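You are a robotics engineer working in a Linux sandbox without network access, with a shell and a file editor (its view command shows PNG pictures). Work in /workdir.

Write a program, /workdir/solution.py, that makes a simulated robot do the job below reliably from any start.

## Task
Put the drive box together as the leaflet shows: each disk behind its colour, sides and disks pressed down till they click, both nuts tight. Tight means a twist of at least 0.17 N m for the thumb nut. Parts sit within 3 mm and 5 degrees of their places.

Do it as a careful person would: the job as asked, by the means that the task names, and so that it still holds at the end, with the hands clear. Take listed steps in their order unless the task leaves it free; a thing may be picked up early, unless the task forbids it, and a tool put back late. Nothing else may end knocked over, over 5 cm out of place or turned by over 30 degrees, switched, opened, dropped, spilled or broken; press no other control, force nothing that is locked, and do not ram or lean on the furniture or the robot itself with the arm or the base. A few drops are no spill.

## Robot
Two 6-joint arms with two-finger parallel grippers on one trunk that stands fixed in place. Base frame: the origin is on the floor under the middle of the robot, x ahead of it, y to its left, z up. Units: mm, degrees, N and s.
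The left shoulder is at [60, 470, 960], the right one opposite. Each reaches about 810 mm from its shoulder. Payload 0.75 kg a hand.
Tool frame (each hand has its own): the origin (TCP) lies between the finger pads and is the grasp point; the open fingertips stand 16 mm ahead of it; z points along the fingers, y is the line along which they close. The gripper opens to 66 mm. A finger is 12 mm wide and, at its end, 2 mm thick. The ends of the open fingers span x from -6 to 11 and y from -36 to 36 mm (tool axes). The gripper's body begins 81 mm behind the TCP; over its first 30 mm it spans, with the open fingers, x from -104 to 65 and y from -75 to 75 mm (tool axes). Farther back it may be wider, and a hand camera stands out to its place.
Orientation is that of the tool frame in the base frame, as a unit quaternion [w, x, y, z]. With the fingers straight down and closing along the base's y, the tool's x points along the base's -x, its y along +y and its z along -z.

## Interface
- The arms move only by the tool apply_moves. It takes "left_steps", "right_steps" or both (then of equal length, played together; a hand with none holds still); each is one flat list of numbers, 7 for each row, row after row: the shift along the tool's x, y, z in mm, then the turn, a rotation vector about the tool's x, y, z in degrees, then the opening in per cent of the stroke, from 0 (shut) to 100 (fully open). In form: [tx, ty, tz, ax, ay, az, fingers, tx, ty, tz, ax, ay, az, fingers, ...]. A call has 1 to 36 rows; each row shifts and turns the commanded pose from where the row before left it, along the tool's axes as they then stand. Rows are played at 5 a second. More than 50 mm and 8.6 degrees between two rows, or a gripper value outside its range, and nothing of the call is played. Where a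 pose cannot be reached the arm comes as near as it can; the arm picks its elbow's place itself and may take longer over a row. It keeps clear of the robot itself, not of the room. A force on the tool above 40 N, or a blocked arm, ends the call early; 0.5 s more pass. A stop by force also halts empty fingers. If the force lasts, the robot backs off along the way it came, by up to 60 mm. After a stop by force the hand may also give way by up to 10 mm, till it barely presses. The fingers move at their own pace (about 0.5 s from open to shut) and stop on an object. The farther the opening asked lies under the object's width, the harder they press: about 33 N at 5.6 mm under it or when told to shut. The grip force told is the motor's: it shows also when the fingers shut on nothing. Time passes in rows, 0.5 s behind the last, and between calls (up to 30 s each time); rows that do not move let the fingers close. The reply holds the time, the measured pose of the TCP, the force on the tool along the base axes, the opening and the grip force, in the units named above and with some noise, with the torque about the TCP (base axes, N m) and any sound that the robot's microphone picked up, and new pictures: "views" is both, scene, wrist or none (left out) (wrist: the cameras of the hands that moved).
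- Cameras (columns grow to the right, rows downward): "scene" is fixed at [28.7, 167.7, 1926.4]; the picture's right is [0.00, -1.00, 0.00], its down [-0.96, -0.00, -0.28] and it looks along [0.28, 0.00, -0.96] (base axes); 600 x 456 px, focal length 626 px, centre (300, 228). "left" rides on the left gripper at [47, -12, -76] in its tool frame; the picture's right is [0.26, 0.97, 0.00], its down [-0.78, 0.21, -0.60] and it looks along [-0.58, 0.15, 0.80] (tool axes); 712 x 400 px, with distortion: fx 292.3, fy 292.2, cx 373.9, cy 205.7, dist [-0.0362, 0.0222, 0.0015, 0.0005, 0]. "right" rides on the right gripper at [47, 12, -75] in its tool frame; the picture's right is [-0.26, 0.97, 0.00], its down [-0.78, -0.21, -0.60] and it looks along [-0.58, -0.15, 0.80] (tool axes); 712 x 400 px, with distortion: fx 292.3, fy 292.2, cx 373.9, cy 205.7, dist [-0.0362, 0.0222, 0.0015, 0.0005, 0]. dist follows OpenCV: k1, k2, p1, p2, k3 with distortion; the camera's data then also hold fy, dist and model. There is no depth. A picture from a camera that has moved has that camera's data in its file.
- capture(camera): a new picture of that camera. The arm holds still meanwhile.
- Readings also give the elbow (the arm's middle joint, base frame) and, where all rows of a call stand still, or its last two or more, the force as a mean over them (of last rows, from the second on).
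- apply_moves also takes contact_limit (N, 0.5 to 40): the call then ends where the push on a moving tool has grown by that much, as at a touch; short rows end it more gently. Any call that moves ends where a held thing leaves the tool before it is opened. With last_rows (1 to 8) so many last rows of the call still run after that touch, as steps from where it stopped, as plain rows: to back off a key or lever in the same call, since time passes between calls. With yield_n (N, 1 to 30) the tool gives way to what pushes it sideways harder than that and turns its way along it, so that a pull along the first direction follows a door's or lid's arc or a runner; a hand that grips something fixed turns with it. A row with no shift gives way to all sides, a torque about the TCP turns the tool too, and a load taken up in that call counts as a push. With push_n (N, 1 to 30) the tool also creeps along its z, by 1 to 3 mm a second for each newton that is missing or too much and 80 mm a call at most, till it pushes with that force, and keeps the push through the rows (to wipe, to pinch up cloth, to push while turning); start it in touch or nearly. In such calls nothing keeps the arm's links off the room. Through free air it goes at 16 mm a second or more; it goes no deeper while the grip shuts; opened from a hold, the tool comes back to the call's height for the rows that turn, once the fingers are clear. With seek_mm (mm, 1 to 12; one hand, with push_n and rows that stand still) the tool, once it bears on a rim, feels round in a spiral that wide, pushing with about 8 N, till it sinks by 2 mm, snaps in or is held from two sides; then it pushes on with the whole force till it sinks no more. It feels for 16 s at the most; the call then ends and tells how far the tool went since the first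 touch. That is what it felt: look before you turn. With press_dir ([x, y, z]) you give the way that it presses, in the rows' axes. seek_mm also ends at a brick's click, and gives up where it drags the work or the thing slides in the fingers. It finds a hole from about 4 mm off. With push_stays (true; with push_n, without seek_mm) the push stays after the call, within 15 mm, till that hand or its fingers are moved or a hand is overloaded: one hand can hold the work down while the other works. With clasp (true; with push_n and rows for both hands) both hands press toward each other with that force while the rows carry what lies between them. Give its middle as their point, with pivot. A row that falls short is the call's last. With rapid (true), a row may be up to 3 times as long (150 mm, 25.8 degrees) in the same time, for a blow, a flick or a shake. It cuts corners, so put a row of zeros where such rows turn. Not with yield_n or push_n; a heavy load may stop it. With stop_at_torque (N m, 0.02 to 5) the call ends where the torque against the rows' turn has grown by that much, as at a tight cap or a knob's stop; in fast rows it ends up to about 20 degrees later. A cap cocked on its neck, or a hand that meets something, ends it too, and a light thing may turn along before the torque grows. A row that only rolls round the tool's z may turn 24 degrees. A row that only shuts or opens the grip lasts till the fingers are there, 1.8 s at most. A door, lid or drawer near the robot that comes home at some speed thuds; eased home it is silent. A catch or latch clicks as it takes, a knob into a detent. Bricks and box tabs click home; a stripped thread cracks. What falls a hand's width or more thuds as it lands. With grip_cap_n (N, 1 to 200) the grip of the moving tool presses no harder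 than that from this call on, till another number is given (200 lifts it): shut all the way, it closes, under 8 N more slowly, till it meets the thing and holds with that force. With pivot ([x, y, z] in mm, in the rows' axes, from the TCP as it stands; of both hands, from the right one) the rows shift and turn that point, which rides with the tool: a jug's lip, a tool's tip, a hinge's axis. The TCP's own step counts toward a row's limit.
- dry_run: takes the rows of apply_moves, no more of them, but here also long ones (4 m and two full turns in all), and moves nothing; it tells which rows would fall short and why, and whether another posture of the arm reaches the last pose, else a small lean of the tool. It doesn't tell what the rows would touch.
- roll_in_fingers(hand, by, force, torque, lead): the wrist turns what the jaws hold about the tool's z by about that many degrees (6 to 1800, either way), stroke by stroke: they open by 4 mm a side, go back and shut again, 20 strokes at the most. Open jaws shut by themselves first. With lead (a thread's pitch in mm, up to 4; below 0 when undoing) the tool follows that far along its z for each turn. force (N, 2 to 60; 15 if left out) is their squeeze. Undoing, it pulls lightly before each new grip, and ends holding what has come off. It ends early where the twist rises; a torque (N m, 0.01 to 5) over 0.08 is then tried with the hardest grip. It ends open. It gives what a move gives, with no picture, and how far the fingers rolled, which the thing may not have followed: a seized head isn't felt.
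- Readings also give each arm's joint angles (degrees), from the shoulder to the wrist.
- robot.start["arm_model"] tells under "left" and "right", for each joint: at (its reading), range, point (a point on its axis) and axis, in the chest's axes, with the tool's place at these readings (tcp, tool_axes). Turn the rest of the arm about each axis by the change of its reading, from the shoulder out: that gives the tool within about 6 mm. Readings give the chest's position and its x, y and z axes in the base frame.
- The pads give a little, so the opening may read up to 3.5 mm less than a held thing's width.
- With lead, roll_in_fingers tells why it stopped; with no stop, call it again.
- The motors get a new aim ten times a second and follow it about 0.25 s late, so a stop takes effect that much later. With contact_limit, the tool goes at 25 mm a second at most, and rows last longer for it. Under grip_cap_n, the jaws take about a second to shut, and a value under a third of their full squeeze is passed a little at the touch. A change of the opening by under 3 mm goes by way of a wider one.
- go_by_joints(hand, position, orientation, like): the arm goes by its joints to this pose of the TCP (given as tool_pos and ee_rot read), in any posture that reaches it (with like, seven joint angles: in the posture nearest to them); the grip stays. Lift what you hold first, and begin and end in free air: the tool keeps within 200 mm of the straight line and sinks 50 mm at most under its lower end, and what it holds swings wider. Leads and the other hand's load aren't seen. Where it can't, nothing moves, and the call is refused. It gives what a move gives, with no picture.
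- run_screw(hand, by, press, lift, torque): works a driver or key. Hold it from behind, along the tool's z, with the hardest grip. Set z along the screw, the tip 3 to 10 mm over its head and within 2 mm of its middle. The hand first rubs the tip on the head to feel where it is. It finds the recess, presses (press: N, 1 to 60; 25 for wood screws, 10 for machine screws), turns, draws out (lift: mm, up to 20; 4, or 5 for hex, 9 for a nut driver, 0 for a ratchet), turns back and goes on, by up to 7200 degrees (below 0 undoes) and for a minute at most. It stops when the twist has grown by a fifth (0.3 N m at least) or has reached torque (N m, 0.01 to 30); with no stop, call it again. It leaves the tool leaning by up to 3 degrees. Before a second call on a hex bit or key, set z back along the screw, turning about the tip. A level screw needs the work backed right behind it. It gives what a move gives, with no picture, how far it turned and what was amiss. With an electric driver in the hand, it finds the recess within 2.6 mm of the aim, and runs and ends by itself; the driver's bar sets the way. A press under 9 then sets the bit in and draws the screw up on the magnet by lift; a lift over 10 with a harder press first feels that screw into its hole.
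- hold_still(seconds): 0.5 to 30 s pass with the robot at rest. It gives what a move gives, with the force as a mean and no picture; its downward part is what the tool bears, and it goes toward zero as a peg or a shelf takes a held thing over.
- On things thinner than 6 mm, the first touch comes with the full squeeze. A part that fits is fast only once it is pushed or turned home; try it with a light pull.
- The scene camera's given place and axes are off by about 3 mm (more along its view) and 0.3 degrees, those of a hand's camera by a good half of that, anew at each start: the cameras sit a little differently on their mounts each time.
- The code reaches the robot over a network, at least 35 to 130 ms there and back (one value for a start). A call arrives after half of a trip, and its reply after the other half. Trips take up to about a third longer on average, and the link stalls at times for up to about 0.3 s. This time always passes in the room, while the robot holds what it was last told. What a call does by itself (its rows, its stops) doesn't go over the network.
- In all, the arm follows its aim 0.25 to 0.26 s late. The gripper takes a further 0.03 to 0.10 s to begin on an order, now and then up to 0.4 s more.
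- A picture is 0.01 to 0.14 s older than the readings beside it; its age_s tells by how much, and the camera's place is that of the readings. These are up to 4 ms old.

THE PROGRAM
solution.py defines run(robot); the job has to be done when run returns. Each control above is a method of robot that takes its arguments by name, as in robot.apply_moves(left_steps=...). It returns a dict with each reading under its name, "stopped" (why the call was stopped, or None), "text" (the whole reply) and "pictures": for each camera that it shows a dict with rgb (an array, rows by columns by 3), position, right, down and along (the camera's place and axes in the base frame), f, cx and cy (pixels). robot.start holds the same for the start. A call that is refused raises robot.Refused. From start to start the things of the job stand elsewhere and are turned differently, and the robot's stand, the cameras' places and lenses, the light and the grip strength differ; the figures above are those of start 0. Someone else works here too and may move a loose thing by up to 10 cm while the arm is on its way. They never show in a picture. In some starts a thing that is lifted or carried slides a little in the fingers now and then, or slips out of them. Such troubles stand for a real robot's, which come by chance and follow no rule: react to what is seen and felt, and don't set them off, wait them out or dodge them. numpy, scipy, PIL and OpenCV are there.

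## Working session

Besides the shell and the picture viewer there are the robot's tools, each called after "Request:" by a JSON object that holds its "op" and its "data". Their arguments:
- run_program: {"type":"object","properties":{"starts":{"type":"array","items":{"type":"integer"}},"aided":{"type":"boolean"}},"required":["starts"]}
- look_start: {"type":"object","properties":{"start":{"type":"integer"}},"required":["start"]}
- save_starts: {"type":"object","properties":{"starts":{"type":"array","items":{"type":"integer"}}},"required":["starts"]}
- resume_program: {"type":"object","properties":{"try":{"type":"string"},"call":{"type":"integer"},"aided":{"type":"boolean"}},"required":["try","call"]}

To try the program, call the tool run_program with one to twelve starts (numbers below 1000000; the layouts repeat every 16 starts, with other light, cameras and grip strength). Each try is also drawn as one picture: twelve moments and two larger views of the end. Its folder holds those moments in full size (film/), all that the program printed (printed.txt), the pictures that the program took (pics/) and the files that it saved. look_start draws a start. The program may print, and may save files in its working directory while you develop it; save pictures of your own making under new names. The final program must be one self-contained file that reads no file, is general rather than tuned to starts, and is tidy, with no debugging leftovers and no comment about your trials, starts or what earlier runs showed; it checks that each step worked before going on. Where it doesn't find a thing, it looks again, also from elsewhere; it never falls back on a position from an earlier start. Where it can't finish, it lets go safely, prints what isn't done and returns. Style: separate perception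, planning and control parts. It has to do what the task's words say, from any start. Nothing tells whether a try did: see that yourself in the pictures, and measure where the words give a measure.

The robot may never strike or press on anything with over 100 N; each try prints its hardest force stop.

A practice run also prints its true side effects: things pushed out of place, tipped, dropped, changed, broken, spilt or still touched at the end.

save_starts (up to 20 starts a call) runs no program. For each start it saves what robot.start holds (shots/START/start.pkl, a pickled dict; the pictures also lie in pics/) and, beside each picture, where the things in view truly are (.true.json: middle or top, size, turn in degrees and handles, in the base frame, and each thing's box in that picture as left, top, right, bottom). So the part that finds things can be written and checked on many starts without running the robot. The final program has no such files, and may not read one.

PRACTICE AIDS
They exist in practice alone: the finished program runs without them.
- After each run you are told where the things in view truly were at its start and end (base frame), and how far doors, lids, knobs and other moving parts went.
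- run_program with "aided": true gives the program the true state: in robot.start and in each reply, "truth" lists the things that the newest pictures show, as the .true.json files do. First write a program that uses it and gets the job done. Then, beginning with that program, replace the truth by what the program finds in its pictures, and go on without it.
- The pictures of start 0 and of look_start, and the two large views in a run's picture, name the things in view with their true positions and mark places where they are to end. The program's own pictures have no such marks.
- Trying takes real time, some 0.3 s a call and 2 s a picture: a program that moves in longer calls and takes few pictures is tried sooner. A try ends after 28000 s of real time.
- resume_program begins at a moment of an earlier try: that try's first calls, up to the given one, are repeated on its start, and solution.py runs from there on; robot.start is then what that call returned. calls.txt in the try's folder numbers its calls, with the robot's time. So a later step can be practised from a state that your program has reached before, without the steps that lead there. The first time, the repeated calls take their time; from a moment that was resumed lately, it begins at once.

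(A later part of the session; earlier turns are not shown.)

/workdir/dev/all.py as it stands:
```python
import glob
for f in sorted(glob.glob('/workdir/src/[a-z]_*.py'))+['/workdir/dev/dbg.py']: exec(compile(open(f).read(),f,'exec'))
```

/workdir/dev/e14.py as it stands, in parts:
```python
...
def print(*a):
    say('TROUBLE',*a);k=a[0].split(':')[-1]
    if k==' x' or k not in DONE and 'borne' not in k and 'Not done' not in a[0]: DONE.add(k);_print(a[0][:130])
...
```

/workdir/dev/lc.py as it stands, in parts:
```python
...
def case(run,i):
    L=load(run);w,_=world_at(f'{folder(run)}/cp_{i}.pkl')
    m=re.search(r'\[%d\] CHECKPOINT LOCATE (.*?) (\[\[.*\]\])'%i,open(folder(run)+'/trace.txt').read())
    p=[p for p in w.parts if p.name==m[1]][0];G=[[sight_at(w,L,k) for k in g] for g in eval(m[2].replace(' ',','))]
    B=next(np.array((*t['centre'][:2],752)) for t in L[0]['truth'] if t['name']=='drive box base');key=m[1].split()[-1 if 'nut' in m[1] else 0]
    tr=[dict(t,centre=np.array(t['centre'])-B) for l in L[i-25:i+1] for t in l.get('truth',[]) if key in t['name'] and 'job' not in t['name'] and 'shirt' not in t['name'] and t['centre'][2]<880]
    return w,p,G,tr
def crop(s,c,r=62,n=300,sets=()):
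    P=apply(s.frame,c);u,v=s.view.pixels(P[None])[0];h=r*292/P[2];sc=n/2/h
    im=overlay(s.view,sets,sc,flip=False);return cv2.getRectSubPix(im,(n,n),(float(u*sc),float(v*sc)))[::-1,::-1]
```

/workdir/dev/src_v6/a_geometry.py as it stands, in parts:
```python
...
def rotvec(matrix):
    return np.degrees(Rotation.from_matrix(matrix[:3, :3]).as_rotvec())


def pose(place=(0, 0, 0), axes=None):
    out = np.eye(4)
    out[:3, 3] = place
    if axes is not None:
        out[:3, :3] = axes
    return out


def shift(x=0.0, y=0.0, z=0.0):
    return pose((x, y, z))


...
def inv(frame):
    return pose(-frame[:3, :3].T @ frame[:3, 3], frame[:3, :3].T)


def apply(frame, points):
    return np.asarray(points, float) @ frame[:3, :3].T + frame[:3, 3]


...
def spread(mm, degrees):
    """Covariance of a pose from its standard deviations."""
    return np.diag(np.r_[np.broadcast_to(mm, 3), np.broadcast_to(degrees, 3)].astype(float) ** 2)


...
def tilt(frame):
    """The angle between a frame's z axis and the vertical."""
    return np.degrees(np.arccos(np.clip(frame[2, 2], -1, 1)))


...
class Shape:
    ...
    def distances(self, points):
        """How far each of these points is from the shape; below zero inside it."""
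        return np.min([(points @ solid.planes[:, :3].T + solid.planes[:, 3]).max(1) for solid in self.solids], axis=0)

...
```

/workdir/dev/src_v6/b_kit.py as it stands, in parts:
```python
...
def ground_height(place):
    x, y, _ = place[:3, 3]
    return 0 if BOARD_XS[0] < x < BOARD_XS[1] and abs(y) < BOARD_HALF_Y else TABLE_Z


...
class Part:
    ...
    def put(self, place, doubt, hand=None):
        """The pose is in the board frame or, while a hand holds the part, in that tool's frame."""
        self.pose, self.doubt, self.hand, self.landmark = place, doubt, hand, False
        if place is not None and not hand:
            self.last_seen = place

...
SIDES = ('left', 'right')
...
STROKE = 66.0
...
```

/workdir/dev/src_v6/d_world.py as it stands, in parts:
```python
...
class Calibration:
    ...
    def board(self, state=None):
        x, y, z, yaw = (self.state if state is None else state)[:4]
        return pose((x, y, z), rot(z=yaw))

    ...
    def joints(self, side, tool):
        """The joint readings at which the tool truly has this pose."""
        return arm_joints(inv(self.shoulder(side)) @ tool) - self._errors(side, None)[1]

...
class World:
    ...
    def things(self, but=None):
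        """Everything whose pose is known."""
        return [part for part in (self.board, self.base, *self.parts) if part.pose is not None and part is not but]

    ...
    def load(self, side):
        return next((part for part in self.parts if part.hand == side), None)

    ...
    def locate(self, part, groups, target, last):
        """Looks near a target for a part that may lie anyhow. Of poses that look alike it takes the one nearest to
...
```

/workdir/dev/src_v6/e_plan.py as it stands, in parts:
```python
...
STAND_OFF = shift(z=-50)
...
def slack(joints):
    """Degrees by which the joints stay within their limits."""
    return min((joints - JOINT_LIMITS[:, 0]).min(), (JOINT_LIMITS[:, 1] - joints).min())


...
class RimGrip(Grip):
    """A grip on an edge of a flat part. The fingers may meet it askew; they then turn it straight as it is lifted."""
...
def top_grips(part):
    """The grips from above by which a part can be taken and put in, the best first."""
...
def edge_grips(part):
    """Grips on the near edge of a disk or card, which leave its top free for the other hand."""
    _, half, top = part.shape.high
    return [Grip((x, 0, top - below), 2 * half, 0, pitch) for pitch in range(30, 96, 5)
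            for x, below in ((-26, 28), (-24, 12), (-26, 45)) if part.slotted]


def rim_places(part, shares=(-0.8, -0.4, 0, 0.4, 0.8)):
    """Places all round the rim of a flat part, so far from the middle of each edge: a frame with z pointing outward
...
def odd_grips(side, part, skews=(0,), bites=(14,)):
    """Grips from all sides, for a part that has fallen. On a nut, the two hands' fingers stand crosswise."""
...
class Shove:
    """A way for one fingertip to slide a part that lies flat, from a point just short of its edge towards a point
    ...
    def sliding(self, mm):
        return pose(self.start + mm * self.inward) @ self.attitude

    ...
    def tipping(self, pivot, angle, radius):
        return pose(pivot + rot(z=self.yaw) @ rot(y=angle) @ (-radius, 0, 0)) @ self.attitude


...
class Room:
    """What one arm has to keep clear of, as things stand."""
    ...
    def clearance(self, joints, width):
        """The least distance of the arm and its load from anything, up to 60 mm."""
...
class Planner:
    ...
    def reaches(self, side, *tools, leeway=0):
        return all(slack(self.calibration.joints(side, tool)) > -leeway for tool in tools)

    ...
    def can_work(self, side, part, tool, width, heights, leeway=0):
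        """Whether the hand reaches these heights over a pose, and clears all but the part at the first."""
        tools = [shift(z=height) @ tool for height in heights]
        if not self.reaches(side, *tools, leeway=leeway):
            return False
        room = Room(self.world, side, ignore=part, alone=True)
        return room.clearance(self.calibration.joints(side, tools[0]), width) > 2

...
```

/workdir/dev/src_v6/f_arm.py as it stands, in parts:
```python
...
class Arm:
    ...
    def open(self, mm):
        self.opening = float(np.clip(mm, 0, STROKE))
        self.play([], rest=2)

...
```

```bash
cd /workdir; sed -n 260,480p src/d_world.py; cat dev/lc.py dev/t30.py; cat dev/e14.py; cat dev/ed.py
```

```text
    return best if likeness(best) > 0.9 else None


class World:
    """All that is known of the board, the parts and the hands."""
    GOOD_FIT, FAIR_FIT, POOR_FIT, GOOD_RATING, FEWEST_POINTS = 0.5, 0.42, 0.33, 0.62, 20

    def __init__(self):
        self.calibration = Calibration()
        self.board = Part('fixture', 'board', board_shape(), np.eye(4))
        self.base = Part('fixture', 'base', base_shape(), np.eye(4))
        self.parts = kit_list()
        self.joints, self.width = {}, {}

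    def take_readings(self, reply):
        for side in SIDES:
            if side + '_tool_pos' in reply:
                angles = np.delete(reply[side + '_joint angles'], 2) * JOINT_SIGNS[side]
                place = np.array(reply[side + '_tool_pos']) - SHOULDER[side]
                read = pose(place, Rotation.from_quat(np.roll(reply[side + '_ee_rot'], -1)).as_matrix())
                self.joints[side] = arm_joints(between(read, pose(place, arm_chain(angles)[2][:3, :3]), 0.5))
                self.width[side] = reply[side + '_width']

    def tool(self, side):
        return self.calibration.tool(side, self.joints[side])

    def bodies(self, side):
        return self.calibration.bodies(side, self.joints[side], self.width[side])

    def of_kind(self, kind):
        return [part for part in self.parts if part.kind == kind]

    def things(self, but=None):
        """Everything whose pose is known."""
        return [part for part in (self.board, self.base, *self.parts) if part.pose is not None and part is not but]

    def rack(self, part):
        return None if part.rack is None else self.board.pose @ part.rack

    def load(self, side):
        return next((part for part in self.parts if part.hand == side), None)

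    def place(self, part):
        """A part's pose in the board frame."""
        return self.tool(part.hand) @ part.pose if part.hand else part.pose

    def _hiders(self, camera, frame, parts):
        """The given parts and the hands, save for the camera's own, as bodies in the camera's frame."""
        bodies = [(part.shape, self.place(part)) for part in parts]
        bodies += [body for side in SIDES if side != camera for body in self.bodies(side)]
        return [(shape, frame @ place) for shape, place in bodies]

    def _fit_landmarks(self, camera, view, frame, covariance):
        landmarks = [(part.shape, part.pose) for part in self.things() if part.landmark]
        others = [part for part in self.things() if not part.landmark]
        return Fit(view, landmarks, frame, covariance, self._hiders(camera, frame, others))

    def overview(self, picture):
        """The scene camera's sight of the board."""
        view = View(picture)
        fit = self._fit_landmarks('scene', view, inv(view.read) @ self.calibration.board(), spread(10, (0.4, 0.4, 1.5)))
        return Sight('scene', view, fit.frame, fit.score)

    def find_board(self, picture):
        """Looks for the board all over the scene camera's picture. Tells whether it is there."""
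        self.calibration.set_board(guess_board(View(picture)))
        sight = self.overview(picture)
        self.calibration.set_board(sight.view.read @ sight.frame)
        return sight.score > self.GOOD_FIT

    def see_fingers(self, side, picture):
        """Refines the camera's mount by where the fingertips stand in its picture."""
        def predict(state):
            return inv(self.calibration.mount(side, state))

        frame, covariance = self.calibration.expect(predict)
        fit = Fit(View(picture), fingers_at(self.width[side]), frame, covariance + spread(0.3, 0.05))
        if fit.score > self.GOOD_FIT:
            self.calibration.update(predict, fit, spread(0.15, 0.3))

    def glance(self, side, picture):
        """A hand camera's sight of the board as the calibration has it."""
        view, tool = View(picture), inv(self.calibration.mount(side))
        view.blank([(shape, tool @ place) for shape, place in fingers_at(self.width[side])])
        return Sight(side, view, tool @ inv(self.tool(side)), 0.0)

    def see(self, side, picture):
        """Fits the landmarks to a hand camera's picture, and refines the calibration by it."""
        def predict(state):
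            return inv(self.calibration.tool(side, self.joints[side], state) @ self.calibration.mount(side, state))

        view = self.glance(side, picture).view
        self.calibration.drift(side)
        frame, covariance = self.calibration.expect(predict)
        fit = self._fit_landmarks(side, view, frame, covariance + seen_as(frame, spread(0.4, 0.15)))
        if fit.score < self.GOOD_FIT or fit.count < 2 * self.FEWEST_POINTS:
            return Sight(side, view, frame, 0.0)
        self.calibration.update(predict, fit, seen_as(fit.frame, spread(0.2, 0.06)))
        return Sight(side, view, fit.frame, fit.score)

    def read_disks(self, sight):
        """Gives the disks the colours that they show in their racks. Tells whether these are clear."""
        disks = self.of_kind('disk')
        colours = name_colours(sight, [apply(disk.pose, disk.top) for disk in disks])
        for disk, colour in zip(disks, colours or ()):
            disk.name, disk.shape = colour + ' disk', disk_shape(colour)
        return bool(colours)

    def read_swatches(self, sight):
        """Gives each disk the bay behind its colour on the front panel. Tells whether the colours are clear."""
        front, disks = self.of_kind('panel')[1], {disk.name: disk for disk in self.of_kind('disk')}
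        colours = name_colours(sight, apply(front.pose, [(-1.6, y, SWATCH_Z) for y in BAYS]))
        if colours:
            front.shape = panel_shape(1, 'white', colours)
            for number, (colour, bay) in enumerate(zip(colours, BAYS), self.parts.index(front) + 1):
                self.parts[number] = disks[colour + ' disk']
                self.parts[number].seat = disk_seat(bay)
        return bool(colours)

    def guesses(self, part, sight):
        """(likeness, pose) of the places at which a picture seems to show a loose part, the likeliest first."""
        known = self._hiders(sight.camera, sight.frame, self.things(but=part))
        if part.kind == 'lid':
            places = likely_places(sight, part.shape, TABLE_Z / 4, known)
        else:
            places = [(likeness, place) for floor in (0, TABLE_Z)
                      for likeness, place in likely_places(sight, part.shape, floor, known)
                      if floor == ground_height(place)]
        twins = [other for other in self.things(but=part) if other.kind == part.kind]
        return sorted((place for place in places if all(gap(place[1], twin.pose)[0] > 20 for twin in twins)),
                      key=lambda place: -place[0])

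    def spot(self, part, sight):
        """Looks for a loose part all over a hand camera's picture. Tells whether it is there."""
        doubt = spread((3, 3, 0.5), 0.5) if part.kind == 'nut' else spread((6, 6, 4), (3, 6, 2))
        rated = []
        for likeness, place in self.guesses(part, sight)[:4]:
            for yaw in (0, 180) if part.kind == 'backplane' else (0,):
                part.put(place @ turn(z=yaw), doubt)
                score = self.measure(part, sight)
                rated += [(likeness + score, part.pose, part.doubt)] * (score > 0.6)
        part.put(*max(rated, key=lambda each: each[0], default=(0, None, doubt))[1:])
        return bool(rated)

    def match(self, part, place, doubt, sights):
        """Fits a part to several pictures, beginning at this pose. Tells how well it matches them all."""
        part.put(place, doubt, part.hand)
        for share in (0, 0.1):
            part.doubt = part.doubt + share * doubt
            fits = [self._fit_part(part, sight, self.POOR_FIT) for sight in sights]
        return sum(fit.score * fit.count for fit in fits) / (sum(fit.count for fit in fits) + self.FEWEST_POINTS)

    def flip(self, part, sight):
        """Takes a part to be the other way round if it then matches a picture much better. Tells whether it does."""
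        place, doubt = part.pose, part.doubt
        scores = [self.match(part, place @ flip, seen_as(flip, doubt), [sight]) for flip in part.shape.flips]
        best = np.argmax(scores) if max(scores) > max(scores[0] + 0.12, self.GOOD_FIT) else 0
        part.put(place @ part.shape.flips[best], seen_as(part.shape.flips[best], doubt), part.hand)
        return best > 0

    def survey(self, part, groups, target):
        """Points near a target that groups of pictures show, and that lie on nothing known but maybe on this part."""
        for other, (sight, *_) in itertools.product(self.things(but=part), groups):
            if other.kind != 'fixture' and not other.in_box and np.linalg.norm(other.pose[:3, 3] - target) < SURVEYED:
                other.doubt = other.doubt + spread(0.4, 1)
                self.measure(other, sight)
        points = np.vstack([relief(*group) for group in groups])
        points = points[(WORKPLACE.distances(points) < 0) & (np.hypot(*(points - target)[:, :2].T) < SURVEYED)]
        for other in self.things(but=part):
            points = points[other.shape.distances(apply(inv(self.place(other)), points)) > (8 if other.in_box else 3.5)]
        return points

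    def rate(self, part, place, doubt, sights, points):
        """Fits a part to pictures, beginning at this pose. Tells how well it then agrees with them, with these points
        on it and with the things round it, and its pose."""
        score = self.match(part, place, doubt, sights)
        share = on_edges(points, part.shape, part.pose) / (len(points) + self.FEWEST_POINTS)
        sunk = sum(np.mean(other.shape.distances(apply(inv(other.pose) @ part.pose, part.shape.sparse)) < -2)
                   for other in self.things(but=part))
        return score + share / 2 - 3 * sunk, part.pose

    def locate(self, part, groups, target, last):
        """Looks near a target for a part that may lie anyhow. Of poses that look alike it takes the one nearest to
        the last known. Tells whether the part is there."""
        def merit(rating):
            moved = apply(rating[1], part.shape.corners) - apply(last, part.shape.corners)
            return rating[0] - np.linalg.norm(moved, axis=1).mean() / 700

        points, sights, ratings = self.survey(part, groups, target), [group[0] for group in groups], []
        self.points = points #DBG
        while len(points) > self.FEWEST_POINTS and len(ratings) < 3:
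            box = box_on_points(part.shape, points)
            on_box = (np.abs(apply(inv(box), points)) < part.shape.high - part.shape.middle + 8).all(1)
            own, points = points[on_box], points[~on_box]
            _, best = max((self.rate(part, drawn_to(own, part.shape, place, doubt), doubt / 2, sights, own)
                           for place, doubt in ways_to_lie(part, box)), key=lambda rating: rating[0])
            ratings.append(max((self.rate(part, best @ flip, spread(0.2, 0.2), sights, own)
                                for flip in part.shape.flips), key=merit))
        score, place = max(ratings, key=lambda rating: rating[0], default=(0, None))
        part.put(place if score > self.GOOD_RATING else None, spread(1, 1))
        self.rated = [(*r, 0) for r in ratings] #DBG
        return part.pose is not None

    def measure(self, part, sight):
        """Refines a part's pose by a picture. Tells how well the part matched, from 0 to 1."""
        fit = self._fit_part(part, sight, self.FAIR_FIT if part.hand else self.GOOD_FIT)
        return fit.score if fit.count >= self.FEWEST_POINTS else 0.0

    def _fit_part(self, part, sight, least_score):
        if part.hand == sight.camera:
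            carrier = inv(self.calibration.mount(part.hand))
        else:
            carrier = sight.frame @ (self.tool(part.hand) if part.hand else np.eye(4))
        frame = carrier @ part.pose
        hiders = self._hiders(sight.camera, sight.frame, self.things(but=part))
        noise = seen_as(frame, spread(0.1, 0.03))
        fit = Fit(sight.view, [(part.shape, np.eye(4))], frame, part.doubt + 4 * noise, hiders)
        if fit.count >= self.FEWEST_POINTS and fit.score > least_score:
            step, part.doubt = fuse(np.zeros(6), part.doubt, lambda step: frame @ from_step(step), fit, noise)
            part.pose = part.pose @ from_step(step)
        return fit
exec(open('/workdir/dev/all.py').read())
import re
def case(run,i):
    L=load(run);w,_=world_at(f'{folder(run)}/cp_{i}.pkl')
    m=re.search(r'\[%d\] CHECKPOINT LOCATE (.*?) (\[\[.*\]\])'%i,open(folder(run)+'/trace.txt').read())
    p=[p for p in w.parts if p.name==m[1]][0];G=[[sight_at(w,L,k) for k in g] for g in eval(m[2].replace(' ',','))]
    B=next(np.array((*t['centre'][:2],752)) for t in L[0]['truth'] if t['name']=='drive box base');key=m[1].split()[-1 if 'nut' in m[1] else 0]
    tr=[dict(t,centre=np.array(t['centre'])-B) for l in L[i-25:i+1] for t in l.get('truth',[]) if key in t['name'] and 'job' not in t['name'] and 'shirt' not in t['name'] and t['centre'][2]<880]
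    return w,p,G,tr
def crop(s,c,r=62,n=300,sets=()):
    P=apply(s.frame,c);u,v=s.view.pixels(P[None])[0];h=r*292/P[2];sc=n/2/h
    im=overlay(s.view,sets,sc,flip=False);return cv2.getRectSubPix(im,(n,n),(float(u*sc),float(v*sc)))[::-1,::-1]
exec(open('/workdir/dev/lc.py').read())
import time
for run,i in (('028_start533',570),('028_start537',744),('028_start541',656),('028_start550',673),('028_start539',438)):
    w,p,G,tr=case(run,i)
    fn=f'/tmp/pose_{run}.pkl'
    try: P,pts=pickle.load(open(fn,'rb'))
    except Exception:
        c=tr[-1]['centre']*(1,1,0);w.locate(p,G,c,p.rack);P,pts=p.pose,np.vstack([relief(*g) for g in G]);pickle.dump((P,pts),open(fn,'wb'))
    p.put(P,spread(1,1));pl=Planner(w)
    print(run,p.name,apply(P,p.shape.solids[0].corners).round().astype(int).tolist())
    K0=KEEP_OUT
    for name,K in (('keep',K0),('free',Shape([s for k,s in enumerate(K0.solids) if k!=3]))):
        KEEP_OUT=K
        for bite in (9,6,4):
            ok=[]
            for side in SIDES:
                for g in rim_grips(p,(-60,-45,-30,-15,0,15,30,45,60),(bite,)):
                    g.room=max(g.room,3)
                    if pl.can_take(side,p,g): ok.append((side[0],apply(P@g.tool,FINGERTIP).round().astype(int).tolist(),round(tilt(P@g.tool))))
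            print('  ',name,bite,len(ok),ok[:3])
    KEEP_OUT=K0

_take=Fitter.take;RNG=[None];DONE=set();_print=print
ODDS={'card':.8,'nut':.3,'disk':.12,'panel':.1,'backplane':.2,'lid':.3}
def print(*a):
    say('TROUBLE',*a);k=a[0].split(':')[-1]
    if k==' x' or k not in DONE and 'borne' not in k and 'Not done' not in a[0]: DONE.add(k);_print(a[0][:130])
def take(c,p,side,grip):
    say('TAKE',p.name,side,type(grip).__name__,grip.pitch,round(grip.cost),round(grip.width,1));_take(c,p,side,grip);rng=RNG[0]
    if p.name not in DONE and not DONE.add(p.name) and rng.random()<ODDS[p.kind]:
        a=c.arms[p.hand];more=rng.choice([40,70]) if p.latches else 5 if p.kind=='nut' else rng.choice([0,5,10,25])
        a.swing(raised(a.joints,more)+rng.normal(size=6)*(.25,0,0,1,1,1))
        a.opening=a.width+12;a.swing(raised(a.joints,40),rest=2);raise Trouble('x')
Fitter.take=take
_ho=Fitter.hand_over
def ho(c,p): say('HANDOVER',p.name,p.hand);_ho(c,p)
Fitter.hand_over=ho
_loc=World.locate
def loc(w,p,groups,*a):
    checkpoint(FIT[0],f'LOCATE {p.name} {[[s.view.call for s in g] for g in groups]}');World.measure=_meas;n=len(FITS)
    r=_loc(w,p,groups,*a);World.measure=_m;del FITS[n:]
    say('LOCATED',[(round(float(s),2),apply(P,p.shape.middle).round().tolist(),round(tilt(P))) for s,P,_ in sorted(w.rated,key=lambda r:-r[0])[:3]]);return r
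World.locate=loc
_run=run;_iwr=install_with_retries;FIT=[None]
def install_with_retries(c,p):
    FIT[0]=c
    try: _iwr(c,p);checkpoint(c,p.name+' in')
    except Trouble as e:
        raise
def run(robot):
    LOG.append(dict(robot.start));RNG[0]=np.random.default_rng(int(abs(robot.start['pictures']['scene']['position'][0])*10))
    try: _run(robot)
    except Exception: traceback.print_exc()
    finally: finish()
def sub(f,a,b):
    f='/workdir/'+f;s=open(f).read(); assert s.count(a)==1,(f,a,s.count(a)); open(f,'w').write(s.replace(a,b))
def cut(f,a,z,b):
    """replace from a up to (not including) z; z=None: to the end"""
    f='/workdir/'+f;s=open(f).read(); assert s.count(a)==1,(f,a,s.count(a)); i=s.index(a); j=s.index(z,i+1) if z else len(s); open(f,'w').write(s[:i]+b+s[j:])
```

```bash
cd /workdir; ls runs | tail -12; cat > dev/t31.py <<'E'
exec(open('/workdir/dev/lc.py').read())
import collections
for run,i in (('036_start573',188),('036_start569',281)):
    w,p,G,tr=case(run,i)
    fn=f'/tmp/pose_{run}.pkl'
    try: P=pickle.load(open(fn,'rb'))
    except Exception:
        c=tr[-1]['centre']*(1,1,0);w.locate(p,G,c,p.rack);P=p.pose;pickle.dump(P,open(fn,'wb'))
    print(run,p.name,[ (t['name'],t['centre'].round()) for t in tr[-2:]])
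    if P is None: continue
    p.put(P,spread(1,1));pl=Planner(w)
    print(apply(P,p.shape.solids[0].corners).round().astype(int).tolist(), rotvec(P).round())
    print('others',[(o.name,o.pose[:3,3].round().tolist()) for o in w.things(but=p)])
    for kind,gs in (('top',top_grips(p)),('edge',edge_grips(p)),('odd',None)):
      for side in SIDES:
        why=collections.Counter()
        for g in gs or odd_grips(side,p,range(-45,46,15),(14,9,6)):
            tool=P@g.tool
            if not pl.reaches(side,tool): why['reach0']+=1
            elif not pl.reaches(side,shift(z=g.lift)@tool): why['reachlift']+=1
            elif not pl.reaches(side,tool@STAND_OFF): why['reachoff']+=1
            elif not pl.can_work(side,p,tool,g.width,(0,)): why['clear']+=1
            elif not pl.can_work(side,p,tool,g.width+g.room,(0,)): why['clearwide']+=1
            elif not pl.can_work(side,p,tool@STAND_OFF,STROKE,(0,)): why['clearoff']+=1
            else: why['ok']+=1
        print(kind,side,dict(why))
    c=apply(P,p.shape.middle)
    ims=[crop(g[0],c,110,330) for g in G[:3]]
    cv2.imwrite(f'/workdir/pics/{run}.png',np.hstack(ims)[...,::-1])
E
python3 dev/t31.py; python3 -c "
import cv2,numpy as np
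a=[cv2.imread(f'/workdir/pics/036_start{n}.png') for n in (573,569)]
w=max(x.shape[1] for x in a)
cv2.imwrite('/workdir/pics/a.png',np.vstack([np.pad(x,((0,0),(0,w-x.shape[1]),(0,0))) for x in a]))"
```

```text
035_start11
035_start9
036_start560
036_start561
036_start562
036_start565
036_start568
036_start569
036_start571
036_start573
036_start579
036_start582
036_start573 red disk [('red disk drive', array([  82., -225.,   63.])), ('red disk drive', array([  82., -225.,   63.]))]
[[44, -248, 24], [50, -212, 103], [44, -239, 20], [50, -203, 99], [114, -250, 20], [120, -214, 98], [114, -241, 16], [120, -206, 94]] [-25.   4.  -1.]
others [('board', [0.0, 0.0, 0.0]), ('base', [0.0, 0.0, 0.0]), ('backplane', [0.0, 8.0, 14.0]), ('rear panel', [37.0, -0.0, 14.0]), ('front panel', [-37.0, -0.0, 14.0]), ('yellow disk', [80.0, -160.0, 0.0]), ('green disk', [80.0, -286.0, 0.0]), ('blue disk', [80.0, -203.0, 0.0]), ('controller', [-40.0, -165.0, -1.0]), ('filter', [-40.0, -226.0, -0.0]), ('fan', [-40.0, -286.0, -0.0]), ('left nut', [-130.0, -245.0, -0.0])]
top left {'reach0': 17, 'clear': 44, 'reachlift': 3}
top right {'reach0': 64}
edge left {'clear': 41, 'reach0': 1}
edge right {'reach0': 42}
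odd left {'reach0': 2238, 'clear': 223, 'reachlift': 59}
odd right {'reach0': 2294, 'clear': 191, 'reachlift': 30, 'reachoff': 5}
036_start569 green disk [('green disk drive', array([  56., -349.,    3.])), ('green disk drive', array([  56., -349.,    3.]))]
[[23, -300, 6], [20, -385, -9], [23, -302, 16], [20, -387, 1], [93, -303, 6], [90, -388, -9], [93, -305, 15], [90, -389, 0]] [100.  -2.  -2.]
others [('board', [0.0, 0.0, 0.0]), ('base', [0.0, 0.0, 0.0]), ('backplane', [-0.0, 8.0, 14.0]), ('rear panel', [37.0, -0.0, 14.0]), ('front panel', [-37.0, -0.0, 14.0]), ('red disk', [0.0, 54.0, 17.0]), ('yellow disk', [0.0, 29.0, 17.0]), ('blue disk', [80.0, -202.0, -0.0]), ('controller', [-40.0, -166.0, 0.0]), ('filter', [-40.0, -226.0, -0.0]), ('fan', [-40.0, -286.0, 0.0]), ('left nut', [-116.0, -240.0, -0.0]), ('right nut', [184.0, -102.0, -12.0])]
top left {'reach0': 64}
top right {'reach0': 63, 'reachoff': 1}
edge left {'reach0': 42}
edge right {'reach0': 21, 'reachoff': 2, 'clear': 19}
odd left {'reach0': 2520}
odd right {'reach0': 2067, 'clear': 429, 'reachlift': 24}
```

View /workdir/pics/a.png

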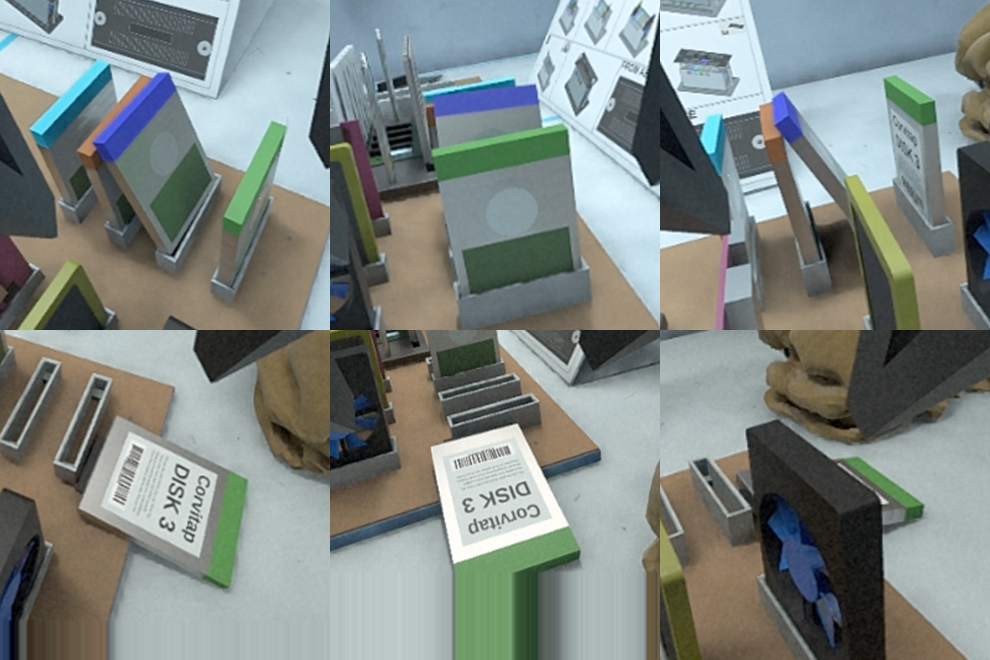

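```bash
cd /workdir; cat > dev/t32.py <<'E'
exec(open('/workdir/dev/lc.py').read())
import collections,time
for run,i in (('036_start573',188),('036_start569',281)):
    w,p,G,tr=case(run,i)
    P=pickle.load(open(f'/tmp/pose_{run}.pkl','rb'))
    p.put(P,spread(1,1));pl=Planner(w);t=time.time()
    for side in SIDES:
        room=Room(w,side,ignore=p,alone=True);res=[]
        for edge,th,_,cost in rim_places(p,(-.9,-.8,-.6,-.4,-.2,0,.2,.4,.6,.8,.9)):
            for pitch,skew,bite in itertools.product((0,-20,20,-40,40,-55,55,-70,70),range(-45,46,15),(14,9,6)):
                g=RimGrip(edge,th,pitch,skew,bite,cost);tool=P@g.tool
                if pl.reaches(side,tool,shift(z=g.lift)@tool,tool@STAND_OFF):
                    j=w.calibration.joints(side,tool)
                    res.append((round(min(room.clearance(j,g.width),room.clearance(j,g.width+g.room)),1),edge[:3,3].round().tolist(),pitch,skew,bite,round(tilt(tool))))
        print(run,side,len(res),round(time.time()-t))
        for r in sorted(res,reverse=True)[:10]:print('   ',r)
E
python3 dev/t32.py
```

```text
036_start573 left 1746 23
    (np.float64(2.0), [-35.0, 0.0, 40.0], 55, 15, 6, 149)
    (np.float64(0.1), [-35.0, 0.0, 49.0], 55, 15, 6, 149)
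    (np.float64(-0.3), [-35.0, 0.0, 40.0], 55, 15, 9, 149)
    (np.float64(-0.9), [-35.0, 0.0, 49.0], -55, -15, 6, 149)
    (np.float64(-1.0), [-14.0, 0.0, 92.0], 0, 45, 14, 110)
    (np.float64(-1.0), [-35.0, 0.0, 58.0], 40, 15, 6, 136)
    (np.float64(-1.3), [28.0, 0.0, 92.0], 40, 0, 6, 137)
    (np.float64(-1.3), [28.0, 0.0, 92.0], -40, 0, 6, 137)
    (np.float64(-1.3), [-7.0, 0.0, 92.0], 0, 45, 14, 110)
    (np.float64(-1.5), [32.0, 0.0, 92.0], 55, 0, 6, 125)
036_start573 right 1201 43
    (np.float64(1.4), [-35.0, 0.0, 49.0], -55, -30, 6, 152)
    (np.float64(0.3), [-35.0, 0.0, 49.0], -55, -30, 9, 152)
    (np.float64(0.1), [-35.0, 0.0, 66.0], 55, 45, 6, 148)
    (np.float64(0.1), [-35.0, 0.0, 66.0], -55, -45, 6, 148)
    (np.float64(-0.4), [-35.0, 0.0, 66.0], 70, 45, 6, 156)
    (np.float64(-0.4), [-35.0, 0.0, 66.0], -70, -45, 6, 156)
    (np.float64(-0.6), [-35.0, 0.0, 58.0], 55, 30, 6, 152)
    (np.float64(-0.9), [-35.0, 0.0, 58.0], -55, -30, 6, 152)
    (np.float64(-1.0), [-35.0, 0.0, 58.0], 40, 15, 6, 136)
    (np.float64(-1.4), [-35.0, 0.0, 40.0], -55, -30, 6, 152)
036_start569 left 0 7
036_start569 right 2811 54
    (np.float64(2.6), [-35.0, 0.0, 58.0], 70, -45, 6, 125)
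    (np.float64(2.6), [-35.0, 0.0, 58.0], -70, 45, 6, 125)
    (np.float64(2.4), [-35.0, 0.0, 58.0], 55, -45, 6, 127)
    (np.float64(2.4), [-35.0, 0.0, 58.0], -55, 45, 6, 127)
    (np.float64(1.8), [-35.0, 0.0, 58.0], 0, 45, 6, 134)
    (np.float64(1.1), [-35.0, 0.0, 66.0], 70, -45, 6, 125)
    (np.float64(1.1), [-35.0, 0.0, 66.0], -70, 45, 6, 125)
    (np.float64(0.9), [-35.0, 0.0, 66.0], 55, -45, 6, 127)
    (np.float64(0.9), [-35.0, 0.0, 66.0], -55, 45, 6, 127)
    (np.float64(0.3), [-35.0, 0.0, 66.0], 0, 45, 6, 134)
```

```bash
cd /workdir; ls runs | cut -c1-3 | uniq -c | tr '\n' ';'; echo; grep -H "try [0-9]" runs/0{19,20,21,22,23,24}*/printed.txt | cut -c6-170 | head -50
```

```text
      1 002;      1 003;      1 004;      1 005;      1 006;      3 007;      1 008;      1 009;      5 010;      4 011;      1 012;      1 013;      1 014;      1 015;      1 016;      1 017;      8 018;      2 021;     12 022;     12 023;     12 024;      8 025;     10 026;      1 027;     10 028;      1 029;      5 030;      3 031;      1 032;      1 033;      1 034;      2 035;     10 036;
022_start101/printed.txt:right nut, try 1: the fingers missed the right nut
022_start110/printed.txt:right nut, try 1: the fingers missed the right nut
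022_start111/printed.txt:front panel, try 1: the front panel sits askew
022_start112/printed.txt:right nut, try 1: the fingers missed the right nut
022_start115/printed.txt:rear panel, try 1: the left arm was stopped: stopped in row 11 (left hand): the held thing left the tool; the commanded pose is now the meas
022_start116/printed.txt:yellow disk, try 1: the left hand does not see the yellow disk
022_start116/printed.txt:yellow disk, try 2: the left hand does not see the yellow disk
022_start116/printed.txt:yellow disk, try 3: the left hand does not see the yellow disk
022_start116/printed.txt:yellow disk, try 4: the left hand does not see the yellow disk
022_start116/printed.txt:yellow disk, try 5: the left hand does not see the yellow disk
022_start119/printed.txt:red disk, try 1: the right arm was stopped: stopped in row 10 (right hand): the held thing left the tool; the commanded pose is now the meas
022_start119/printed.txt:lid, try 1: the left arm was stopped: stopped in row 11 (left hand): the held thing left the tool; the commanded pose is now the measured on
022_start120/printed.txt:rear panel, try 1: the left arm was stopped: stopped in row 10 (left hand): the held thing left the tool; the commanded pose is now the meas
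022_start133/printed.txt:fan, try 1: the right arm was stopped: stopped in row 8 (right hand): the held thing left the tool; the commanded pose is now the measured o
022_start133/printed.txt:fan, try 2: the fan is nowhere that it could be taken from
022_start133/printed.txt:fan, try 3: the fan is nowhere that it could be taken from
022_start133/printed.txt:fan, try 4: the fan is nowhere that it could be taken from
022_start133/printed.txt:fan, try 5: the fan is nowhere that it could be taken from
024_start401/printed.txt:rear panel, try 1: the left arm was stopped: stopped in row 11 (left hand): the held thing left the tool; the commanded pose is now the meas
024_start402/printed.txt:blue disk, try 1: no grip on the blue disk lets a hand put it in
024_start405/printed.txt:right nut, try 1: the right nut does not go in
024_start406/printed.txt:yellow disk, try 1: the left arm was stopped: stopped in row 10 (left hand): the held thing left the tool; the commanded pose is now the meagrep: runs/019*/printed.txt: No such file or directory
grep: runs/020*/printed.txt: No such file or directory
```

```bash
cd /workdir; for r in 562 571; do grep -n -B14 -A6 "TROUBLE filter.*force" runs/036_start$r/trace.txt | cut -c1-230; echo; done; sed -n 1,40p dev/all.py | cut -c1-200
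```

```text
515-[450] see right 0.78 [0.0 -0.1 0.0]
516-[450] measure controller r 450 0.55 71 step [-0.0 -0.2 -0.1 -0.1 0.0 -0.0] off [-0.3 0.0 0.1 -0.2 -1.8 2.8] ([1.7 -0.1 -0.0] 0)
517-[450] CHECKPOINT controller in 808.0 [470.   123.95 752.32  -0.14]
518-[450] TAKE filter right Grip 40 40 6.3
519-[451]  mv r tip [-92.4 -231.4 121.0] w 65.9 F [0 1 2] Mz -0.1 tw -0.1 g 0.2
520-[453] see right 0.73 [-0.2 0.1 0.1]
521-[453] measure filter r 453 0.86 190 step [0.2 0.4 0.1 0.5 0.4 0.2] off [-39.8 -303.7 -21.8 3.6 0.2 0.1] ([-0.4 -0.1 -0.1] 4)
522-[454]  mv r tip [-77.5 -232.3 103.9] w 19.8 F [-2 -3 2] Mz -0.18 tw -0.04 g 0.0
523-[455]  mv r tip [-60.7 -232.2 83.1] w 19.8 F [-3 -5 1] Mz -0.16 tw -0.1 g 0.1
524-[456]  mv r tip [-60.6 -229.8 83.1] w 19.8 F [1 4 -1] Mz -0.11 tw -0.04 g 0.1
525-[457]  mv r tip [-60.0 -230.5 83.3] w 19.8 F [1 2 -3] Mz 0.04 tw 0.08 g 0.2
526-[458]  mv r tip [-59.7 -230.8 83.5] w 5.0 F [2 1 0] Mz 0.15 tw 0.06 g 22.6
527-[459] STOPPED stopped in row 9 (right hand): the force on the tool passed its limit at 40 N (the readings are from after the stop); the commanded pose is now the measured one
528-[459]  mv r [-53.9 -308.1 -20.1 1.8 3.2 -0.8] w 5.3 F [1 1 -1] Mz -0.16 tw -0.21 g 23.1
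529:[459] TROUBLE filter try 1: the right arm was stopped: stopped in row 9 (right hand): the force on the tool passed its limit at 40 N (the readings are from after the stop); the commanded pose is now the measured one
530-[460]  mv l tip [-15.5 -52.3 144.1] w 65.9 F [0 0 1] Mz 0.02 tw 0.02 g 0.2
531-[461]  mv l tip [-14.3 -52.5 188.9] w 65.9 F [-10 11 -4] Mz -0.06 tw -0.04 g 0.2
532-[462]  mv r [-53.8 -307.4 -19.9 1.9 3.1 -0.7] w 5.1 F [0 2 -1] Mz -0.11 tw -0.18 g 22.8
533-[463]  mv r [-51.7 -313.0 25.3 1.3 2.9 -0.9] w 5.0 F [2 1 -6] Mz 0.16 tw 0.05 g 22.9
534-[463] HANDOVER filter right
535-[464]  mv r [-48.8 -318.5 141.7 0.3 2.6 -1.4] w 5.0 F [1 1 -4] Mz 0.07 tw 0.0 g 23.1

515-[451]  mv r tip [-115.5 -152.5 222.6] w 66.1 F [1 0 1] Mz 0.0 tw 0.01 g 0.0
516-[452] see right 0.77 [-0.0 0.0 0.0]
517-[452] measure controller r 452 0.71 71 step [0.0 -0.1 0.3 0.0 0.0 0.0] off [-0.5 -0.2 0.6 0.3 -0.8 -0.0] ([1.2 0.5 -0.6] 0)
518-[452] CHECKPOINT controller in 851.2 [369.7  126.3  752.98  -0.3 ]
519-[452] TAKE filter right Grip 40 40 6.3
520-[453]  mv r tip [-92.1 -234.7 121.5] w 66.1 F [1 1 2] Mz 0.01 tw -0.07 g 0.2
521-[455] see right 0.75 [-0.2 0.1 0.1]
522-[455] measure filter r 455 0.86 188 step [-0.6 -0.7 0.1 -1.1 0.5 -0.2] off [-40.8 -303.4 -21.9 3.7 0.8 -0.1] ([0.2 -0.3 -0.0] 4)
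523-[456]  mv r tip [-78.0 -234.1 104.8] w 20.2 F [-2 -5 2] Mz -0.2 tw -0.09 g 0.0
524-[457]  mv r tip [-60.7 -232.9 83.2] w 20.2 F [-2 -4 3] Mz -0.22 tw -0.12 g 0.1
525-[458]  mv r tip [-59.8 -231.7 83.9] w 20.2 F [1 2 -1] Mz -0.2 tw -0.12 g 0.0
526-[459]  mv r tip [-59.7 -231.5 83.8] w 5.0 F [-1 2 -1] Mz -0.11 tw 0.05 g 24.8
527-[460] STOPPED stopped in row 8 (right hand): the force on the tool passed its limit at 40 N (the readings are from after the stop); the commanded pose is now the measured one
528-[460]  mv r [-51.4 -309.3 -20.0 2.5 3.3 -1.6] w 5.3 F [2 3 -2] Mz -0.14 tw -0.16 g 24.7
529:[460] TROUBLE filter try 1: the right arm was stopped: stopped in row 8 (right hand): the force on the tool passed its limit at 40 N (the readings are from after the stop); the commanded pose is now the measured one
530-[461]  mv l tip [0.9 -48.8 168.2] w 66.1 F [4 -5 2] Mz -0.02 tw -0.02 g 0.1
531-[462]  mv r [-50.9 -308.3 -19.4 2.4 3.1 -1.3] w 5.0 F [0 3 1] Mz -0.08 tw -0.16 g 25.0
532-[463]  mv r [-53.2 -311.7 26.5 1.4 3.6 -0.6] w 5.0 F [0 1 -4] Mz 0.21 tw 0.13 g 25.0
533-[463] HANDOVER filter right
534-[464]  mv l tip [-63.8 412.6 263.7] w 66.1 F [6 1 2] Mz 0.03 tw 0.05 g 0.1
535-[466]  mv r [-53.8 -311.5 103.1 0.7 3.8 -0.1] w 5.0 F [0 2 -4] Mz 0.17 tw 0.06 g 24.8

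import glob
for f in sorted(glob.glob('/workdir/src/[a-z]_*.py'))+['/workdir/dev/dbg.py']: exec(compile(open(f).read(),f,'exec'))
```

```bash
cd /workdir; cat > dev/t33.py <<'E'
exec(open('/workdir/dev/lc.py').read())
run,i='036_start569',281
w,part,G,tr=case(run,i)
P=pickle.load(open(f'/tmp/pose_{run}.pkl','rb'))
part.put(P,spread(1,1));self=Planner(w);board=w.board
for edge, thickness, span, _ in rim_places(part, [0]):
    near, far = apply(part.pose @ edge, [(0, 4 - thickness / 2, z) for z in (Shove.SHORT, -span)])
    ahead = np.outer(np.arange(120), Shove(near, far).inward)
    grounds = [ground_height(pose(middle)) for middle in (near + far) / 2 + ahead]
    ways = [*np.flatnonzero(board.shape.distances(apply(inv(board.pose), far + ahead)) < 0) + 30,
            *np.flatnonzero(np.diff(grounds) > 0) + 14]
    if (part.pose @ edge)[2, 1] < 0.8: continue
    print(near.round(),far.round(),ways[:2])
    if not ways: continue
    for side, pitch, roll in itertools.product(['right'], (32, 26, 40), (90, -90)):
        shove = Shove(near, far, pitch, roll)
        pivot = shove.pivot(min(ways) - 25)
        tools = [shove.sliding(0), *(shove.tipping(pivot, angle, span) for angle in range(30, 111, 20))]
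        room=Room(w,side,ignore=part,alone=True)
        print('  ',pitch,roll,[(round(slack(w.calibration.joints(side,t))),round(slack(w.calibration.joints(side,shift(z=30)@t))),round(room.clearance(w.calibration.joints(side,t),40))) for t in tools])
E
python3 dev/t33.py; grep -n "TROUBLE\|LOCATED\|TAKE" runs/036_start569/trace.txt | tail -22 | cut -c1-200
```

```text
[  97. -346.    2.] [  22. -343.    3.] []
[  55. -392.   -6.] [  58. -302.   10.] [np.int64(39), np.int64(40)]
   32 90 [(21, 24, -33), (27, 30, 26), (28, 31, 48), (28, 30, 51), (25, 27, 50), (22, 24, 34)]
   32 -90 [(0, -4, 4), (-8, -13, 23), (-11, -8, 37), (-6, -3, 41), (-1, 2, 45), (3, 5, 34)]
   26 90 [(21, 24, -27), (27, 30, 32), (27, 30, 49), (26, 29, 51), (24, 26, 50), (20, 22, 33)]
   26 -90 [(-14, -11, 5), (-8, -5, 24), (-3, -1, 38), (2, 4, 46), (6, 8, 45), (10, 12, 33)]
   40 90 [(20, 24, -36), (27, 30, 17), (28, 31, 40), (28, 31, 49), (26, 29, 49), (23, 26, 35)]
   40 -90 [(12, 9, 2), (4, 0, 20), (-2, -5, 28), (-7, -13, 38), (-12, -9, 39), (-9, -5, 35)]
[  17. -343.    3.] [  92. -346.    2.] []
[  59. -297.   11.] [  55. -387.   -5.] []
66:[70] TAKE rear panel left Grip 0 15 7.2
106:[101] TAKE front panel left Grip 0 15 7.2
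148:[138] TAKE red disk right Grip 50 50 9.7
206:[187] TAKE yellow disk left Grip 35 35 9.7
254:[229] TAKE green disk right Grip 50 50 9.7
265:[239] TROUBLE green disk try 1: x
327:[281] LOCATED [(0.91 [57.0 -352.0 2.0] 100) (0.36 [148.0 -421.0 42.0] 166) (-0.0 [147.0 -452.0 8.0] 72)]
328:[281] TROUBLE green disk try 2: the green disk lies so that no hand can take it
366:[323] LOCATED [(0.92 [57.0 -351.0 2.0] 101) (0.39 [147.0 -425.0 55.0] 147) (0.37 [129.0 -461.0 31.0] 98)]
367:[323] TROUBLE green disk try 3: the green disk lies so that no hand can take it
405:[365] LOCATED [(0.93 [57.0 -351.0 2.0] 101) (0.39 [151.0 -417.0 62.0] 152) (0.36 [126.0 -448.0 28.0] 92)]
406:[365] TROUBLE green disk try 4: the green disk lies so that no hand can take it
444:[407] LOCATED [(0.92 [57.0 -351.0 2.0] 101) (0.42 [163.0 -425.0 55.0] 148) (-0.01 [132.0 -457.0 34.0] 165)]
445:[407] TROUBLE green disk try 5: the green disk lies so that no hand can take it
483:[449] LOCATED [(0.92 [57.0 -351.0 2.0] 101) (0.46 [139.0 -467.0 23.0] 104) (0.44 [158.0 -430.0 81.0] 150)]
484:[449] TROUBLE green disk try 6: the green disk lies so that no hand can take it
522:[491] LOCATED [(0.92 [57.0 -351.0 2.0] 101) (0.44 [130.0 -455.0 25.0] 96) (0.38 [150.0 -426.0 64.0] 147)]
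523:[491] TROUBLE green disk try 7: the green disk lies so that no hand can take it
561:[533] LOCATED [(0.91 [57.0 -351.0 2.0] 101) (0.4 [120.0 -467.0 30.0] 96) (0.38 [166.0 -425.0 54.0] 152)]
562:[533] TROUBLE green disk try 8: the green disk lies so that no hand can take it
563:[533] TROUBLE Stopped: the green disk could not be put in.
564:[533] TROUBLE Not done: green disk blue disk controller filter fan lid left nut right nut
```

```bash
cd /workdir; cat dev/e16.py; echo ------; cat dev/full.py; echo -----; cat dev/rec.py | cut -c1-220
```

```text
_loc=World.locate;FIT=[None]
def loc(w,p,groups,*a):
    checkpoint(FIT[0],f'LOCATE {p.name} {[[s.view.call for s in g] for g in groups]}');World.measure=_meas;n=len(FITS)
    r=_loc(w,p,groups,*a);World.measure=_m;del FITS[n:]
    say('LOCATED',[(round(float(s),2),apply(P,p.shape.middle).round().tolist(),round(tilt(P))) for s,P,_ in sorted(w.rated,key=lambda r:-r[0])[:3]]);return r
World.locate=loc
_take=Fitter.take
def take(c,p,side,grip):
    say('TAKE');print('TAKE',len(LOG),side,type(grip).__name__,round(grip.cost),round(grip.width,1),apply(p.pose,p.shape.middle).round(),round(tilt(p.pose@turn(x=90))));_take(c,p,side,grip)
Fitter.take=take
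def run(robot):
    LOG.append(dict(robot.start));rng=np.random.default_rng(int(abs(robot.start['pictures']['scene']['position'][0])*10))
    try:
        c=FIT[0]=Fitter(robot);c.get_ready()
        p=[p for p in c.world.parts if p.name=='fan'][0];c.fetch(p);a=c.arms[p.hand]
        a.glide(shift(rng.normal()*8,-rng.uniform(3,9),20)@p.rack@turn(x=12,z=rng.normal()*12)@inv(p.pose))
        a.opening=60;a.glide(a.tool@shift(z=-40),rest=3)
        for k in range(4):
            try:
                c.get_clear();c.find(p);c.fetch(p);a=c.arms[p.hand];T=p.pose;s=c.inspect(p)
                print('held',a.width,round(s,2),to_step(inv(T)@p.pose).round());print('OK',round(c.inspect(p),2));break
            except Trouble as t:
                print(len(LOG),t)
                if 'no hand' in str(t): break
    except Exception: traceback.print_exc()
    finally: finish()
------

_run=run;_iwr=install_with_retries;_print=print
def print(*a): say('TROUBLE',*a);_print(*a)
def install_with_retries(c,p):
    _iwr(c,p);checkpoint(c,p.name+' in')
def run(robot):
    LOG.append(dict(robot.start))
    try: _run(robot)
    except Exception: traceback.print_exc()
    finally: finish()
-----


import pickle,time,os,traceback
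np.set_printoptions(precision=2,suppress=True,linewidth=200)
LOG=[];ARMS={}
_call=Link.call
def _rec(self,name,**a):
    r=_call(self,name,**a);d=dict(r);d['call']=name;d['args']={k:v for k,v in a.items() if 'steps' not in k};LOG.append(d);return r
Link.call=_rec
_play=Arm.play
def _p(self,aims,rest=0,**o):
    r=_play(self,aims,rest,**o);LOG[-1].update(side=self.side,aim=self.aim.copy(),q=self.joints.copy(),sense=self.sense.copy(),tool=self.tool,tag=TAG[0]);return r
Arm.play=_p
TAG=['']
FITS=[];VERB=[True]
def say(*a):
    s=' '.join(str(x) for x in a).replace(', ',' ');open('trace.txt','a').write(f'[{len(LOG)-1+BASE[0]}] '+s+'\n')
BASE=[0]
_fit=Fit.__init__
def _f(self,view,group,frame,cov,hiders=()):
    _fit(self,view,group,frame,cov,hiders)
    if self.count>=12: FITS.append(dict(call=view.call,cam=view.cam,n=len(group),points=apply(self.frame@inv(self._last),self.outline.points),found=self.found,score=self.score,frame=self.frame))
Fit.__init__=_f
_ref=Fit._refine
def _r(self,*a): self._last=self.frame;_ref(self,*a)
Fit._refine=_r
_view=View.__init__
def _v(self,p):
    _view(self,p);self.call,self.cam=next(((i+BASE[0],c) for i in range(len(LOG)-1,-1,-1) for c,x in LOG[i].get('pictures',{}).items() if x is p),(-1,''))
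View.__init__=_v
_see=World.see
def _s(self,side,*a,**k):
    T=self.tool(side);S=_see(self,side,*a,**k);say('see',side,round(S.score,2),to_step(inv(T)@self.tool(side))[:3].round(1).tolist());return S
World.see=_s
_BT=[np.eye(4)]
def BT(sight):
    for t in LOG[sight.view.call-BASE[0]].get('truth',[]):
        if t['name']=='drive box base': _BT[0]=pose((*t['centre'][:2],752),rot(z=wrap(t['yaw']+90,180)))
    return _BT[0]
_meas=World.measure
def _m(self,part,sight,*a,**k):
    T=part.pose;r=_meas(self,part,sight,*a,**k)
    try:
        est=apply(BT(sight)@self.place(part),(part.shape.low*(1,1,0)+part.shape.high)/2)
        tr=sorted([(np.round(t['centre']-est,1).tolist(),t['tilt']) for t in LOG[sight.view.call-BASE[0]].get('truth',[]) if part.name.split()[-1 if 'nut' in part.name else 0] in t['name'] and 'job' not in t['name']],key
        say('measure',part.name,sight.camera[0],sight.view.call,round(r,2),FITS[-1]['found'].size,'step',to_step(inv(T)@part.pose).round(1).tolist(),'off',to_step(inv(part.seat)@self.place(part)).round(1).tolist(),*tr[:1
    except Exception as e: say('dbg',repr(e))
    return r
World.measure=_m
_call2=Link.call
def _c(self,name,**a):
    q0=dict(self.world.joints)
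    try: r=_call2(self,name,**a)
    except self.robot.Refused as e: LOG.append({'call':name,'refused':str(e)});say('NOTE refused',name,e);raise
    if name=='go_by_joints' and abs(self.world.joints[a['hand']]-q0[a['hand']]).max()>1.2: say('NOTE anchor',(self.world.joints[a['hand']]-q0[a['hand']]).round(1).tolist())
    if r.get('heard'): say('SOUND',r['heard'])
    if r['stopped']: say('STOPPED',r['stopped'])
    if 'out of reach' in r['text']: say('REACH')
    for s in SIDES:
        if s+'_steps' in a:
            held=[p for p in self.world.parts if p.hand==s];T=self.world.tool(s)
            say(' mv',s[0],*([to_step(inv(p.seat)@self.world.place(p)).round(1).tolist() for p in held] or ['tip',apply(T,FINGERTIP).round(1).tolist()]),'w',r[s+'_width'],'F',np.round(r[s+'_contact_force']).astype(int).t
    return r
Link.call=_c
def checkpoint(c,name):
    r=c.link.robot;rep=c.link.reply;c.link.robot=c.link.reply=None
    st=dict(call=len(LOG)-1+BASE[0],cal=c.world.calibration.__dict__,clicks=c.link.clicks,parts={p.name:{k:v for k,v in p.__dict__.items() if k!='shape'} for p in c.world.parts},arms={s:{k:v for k,v in a.__dict__.items()
    c.link.robot=r;c.link.reply=rep;pickle.dump(st,open(f'cp_{st["call"]}.pkl','wb'));say('CHECKPOINT',name,max(l.get('time_s',0) for l in LOG),c.world.calibration.state[:4])
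def restore(c,path):
    st=pickle.load(open(path,'rb'));BASE[0]=st['call'];c.world.calibration.__dict__.update(st['cal'])
    c.link.clicks=st.get('clicks',6);c.world.parts[2].shape=panel_shape(1,'white',DISK_COLOURS)
    for p,(n,d) in zip(c.world.parts,st['parts'].items()):
        p.__dict__.update({k:v for k,v in d.items() if k in('pose','doubt','hand','landmark','name','rack') or k=='seat' and p.kind=='nut'})
        if p.kind=='disk': p.shape=disk_shape(n.split()[0])
    for s,d in st['arms'].items(): c.arms[s].__dict__.update(d)
def finish():
    for l in LOG:
        for p in l.get('pictures',{}).values(): p['png']=cv2.imencode('.png',np.asarray(p.pop('rgb'),np.uint8))[1]
    pickle.dump([{}]*BASE[0]+LOG,open('log.pkl','wb'));pickle.dump(FITS,open('fits.pkl','wb'))
```

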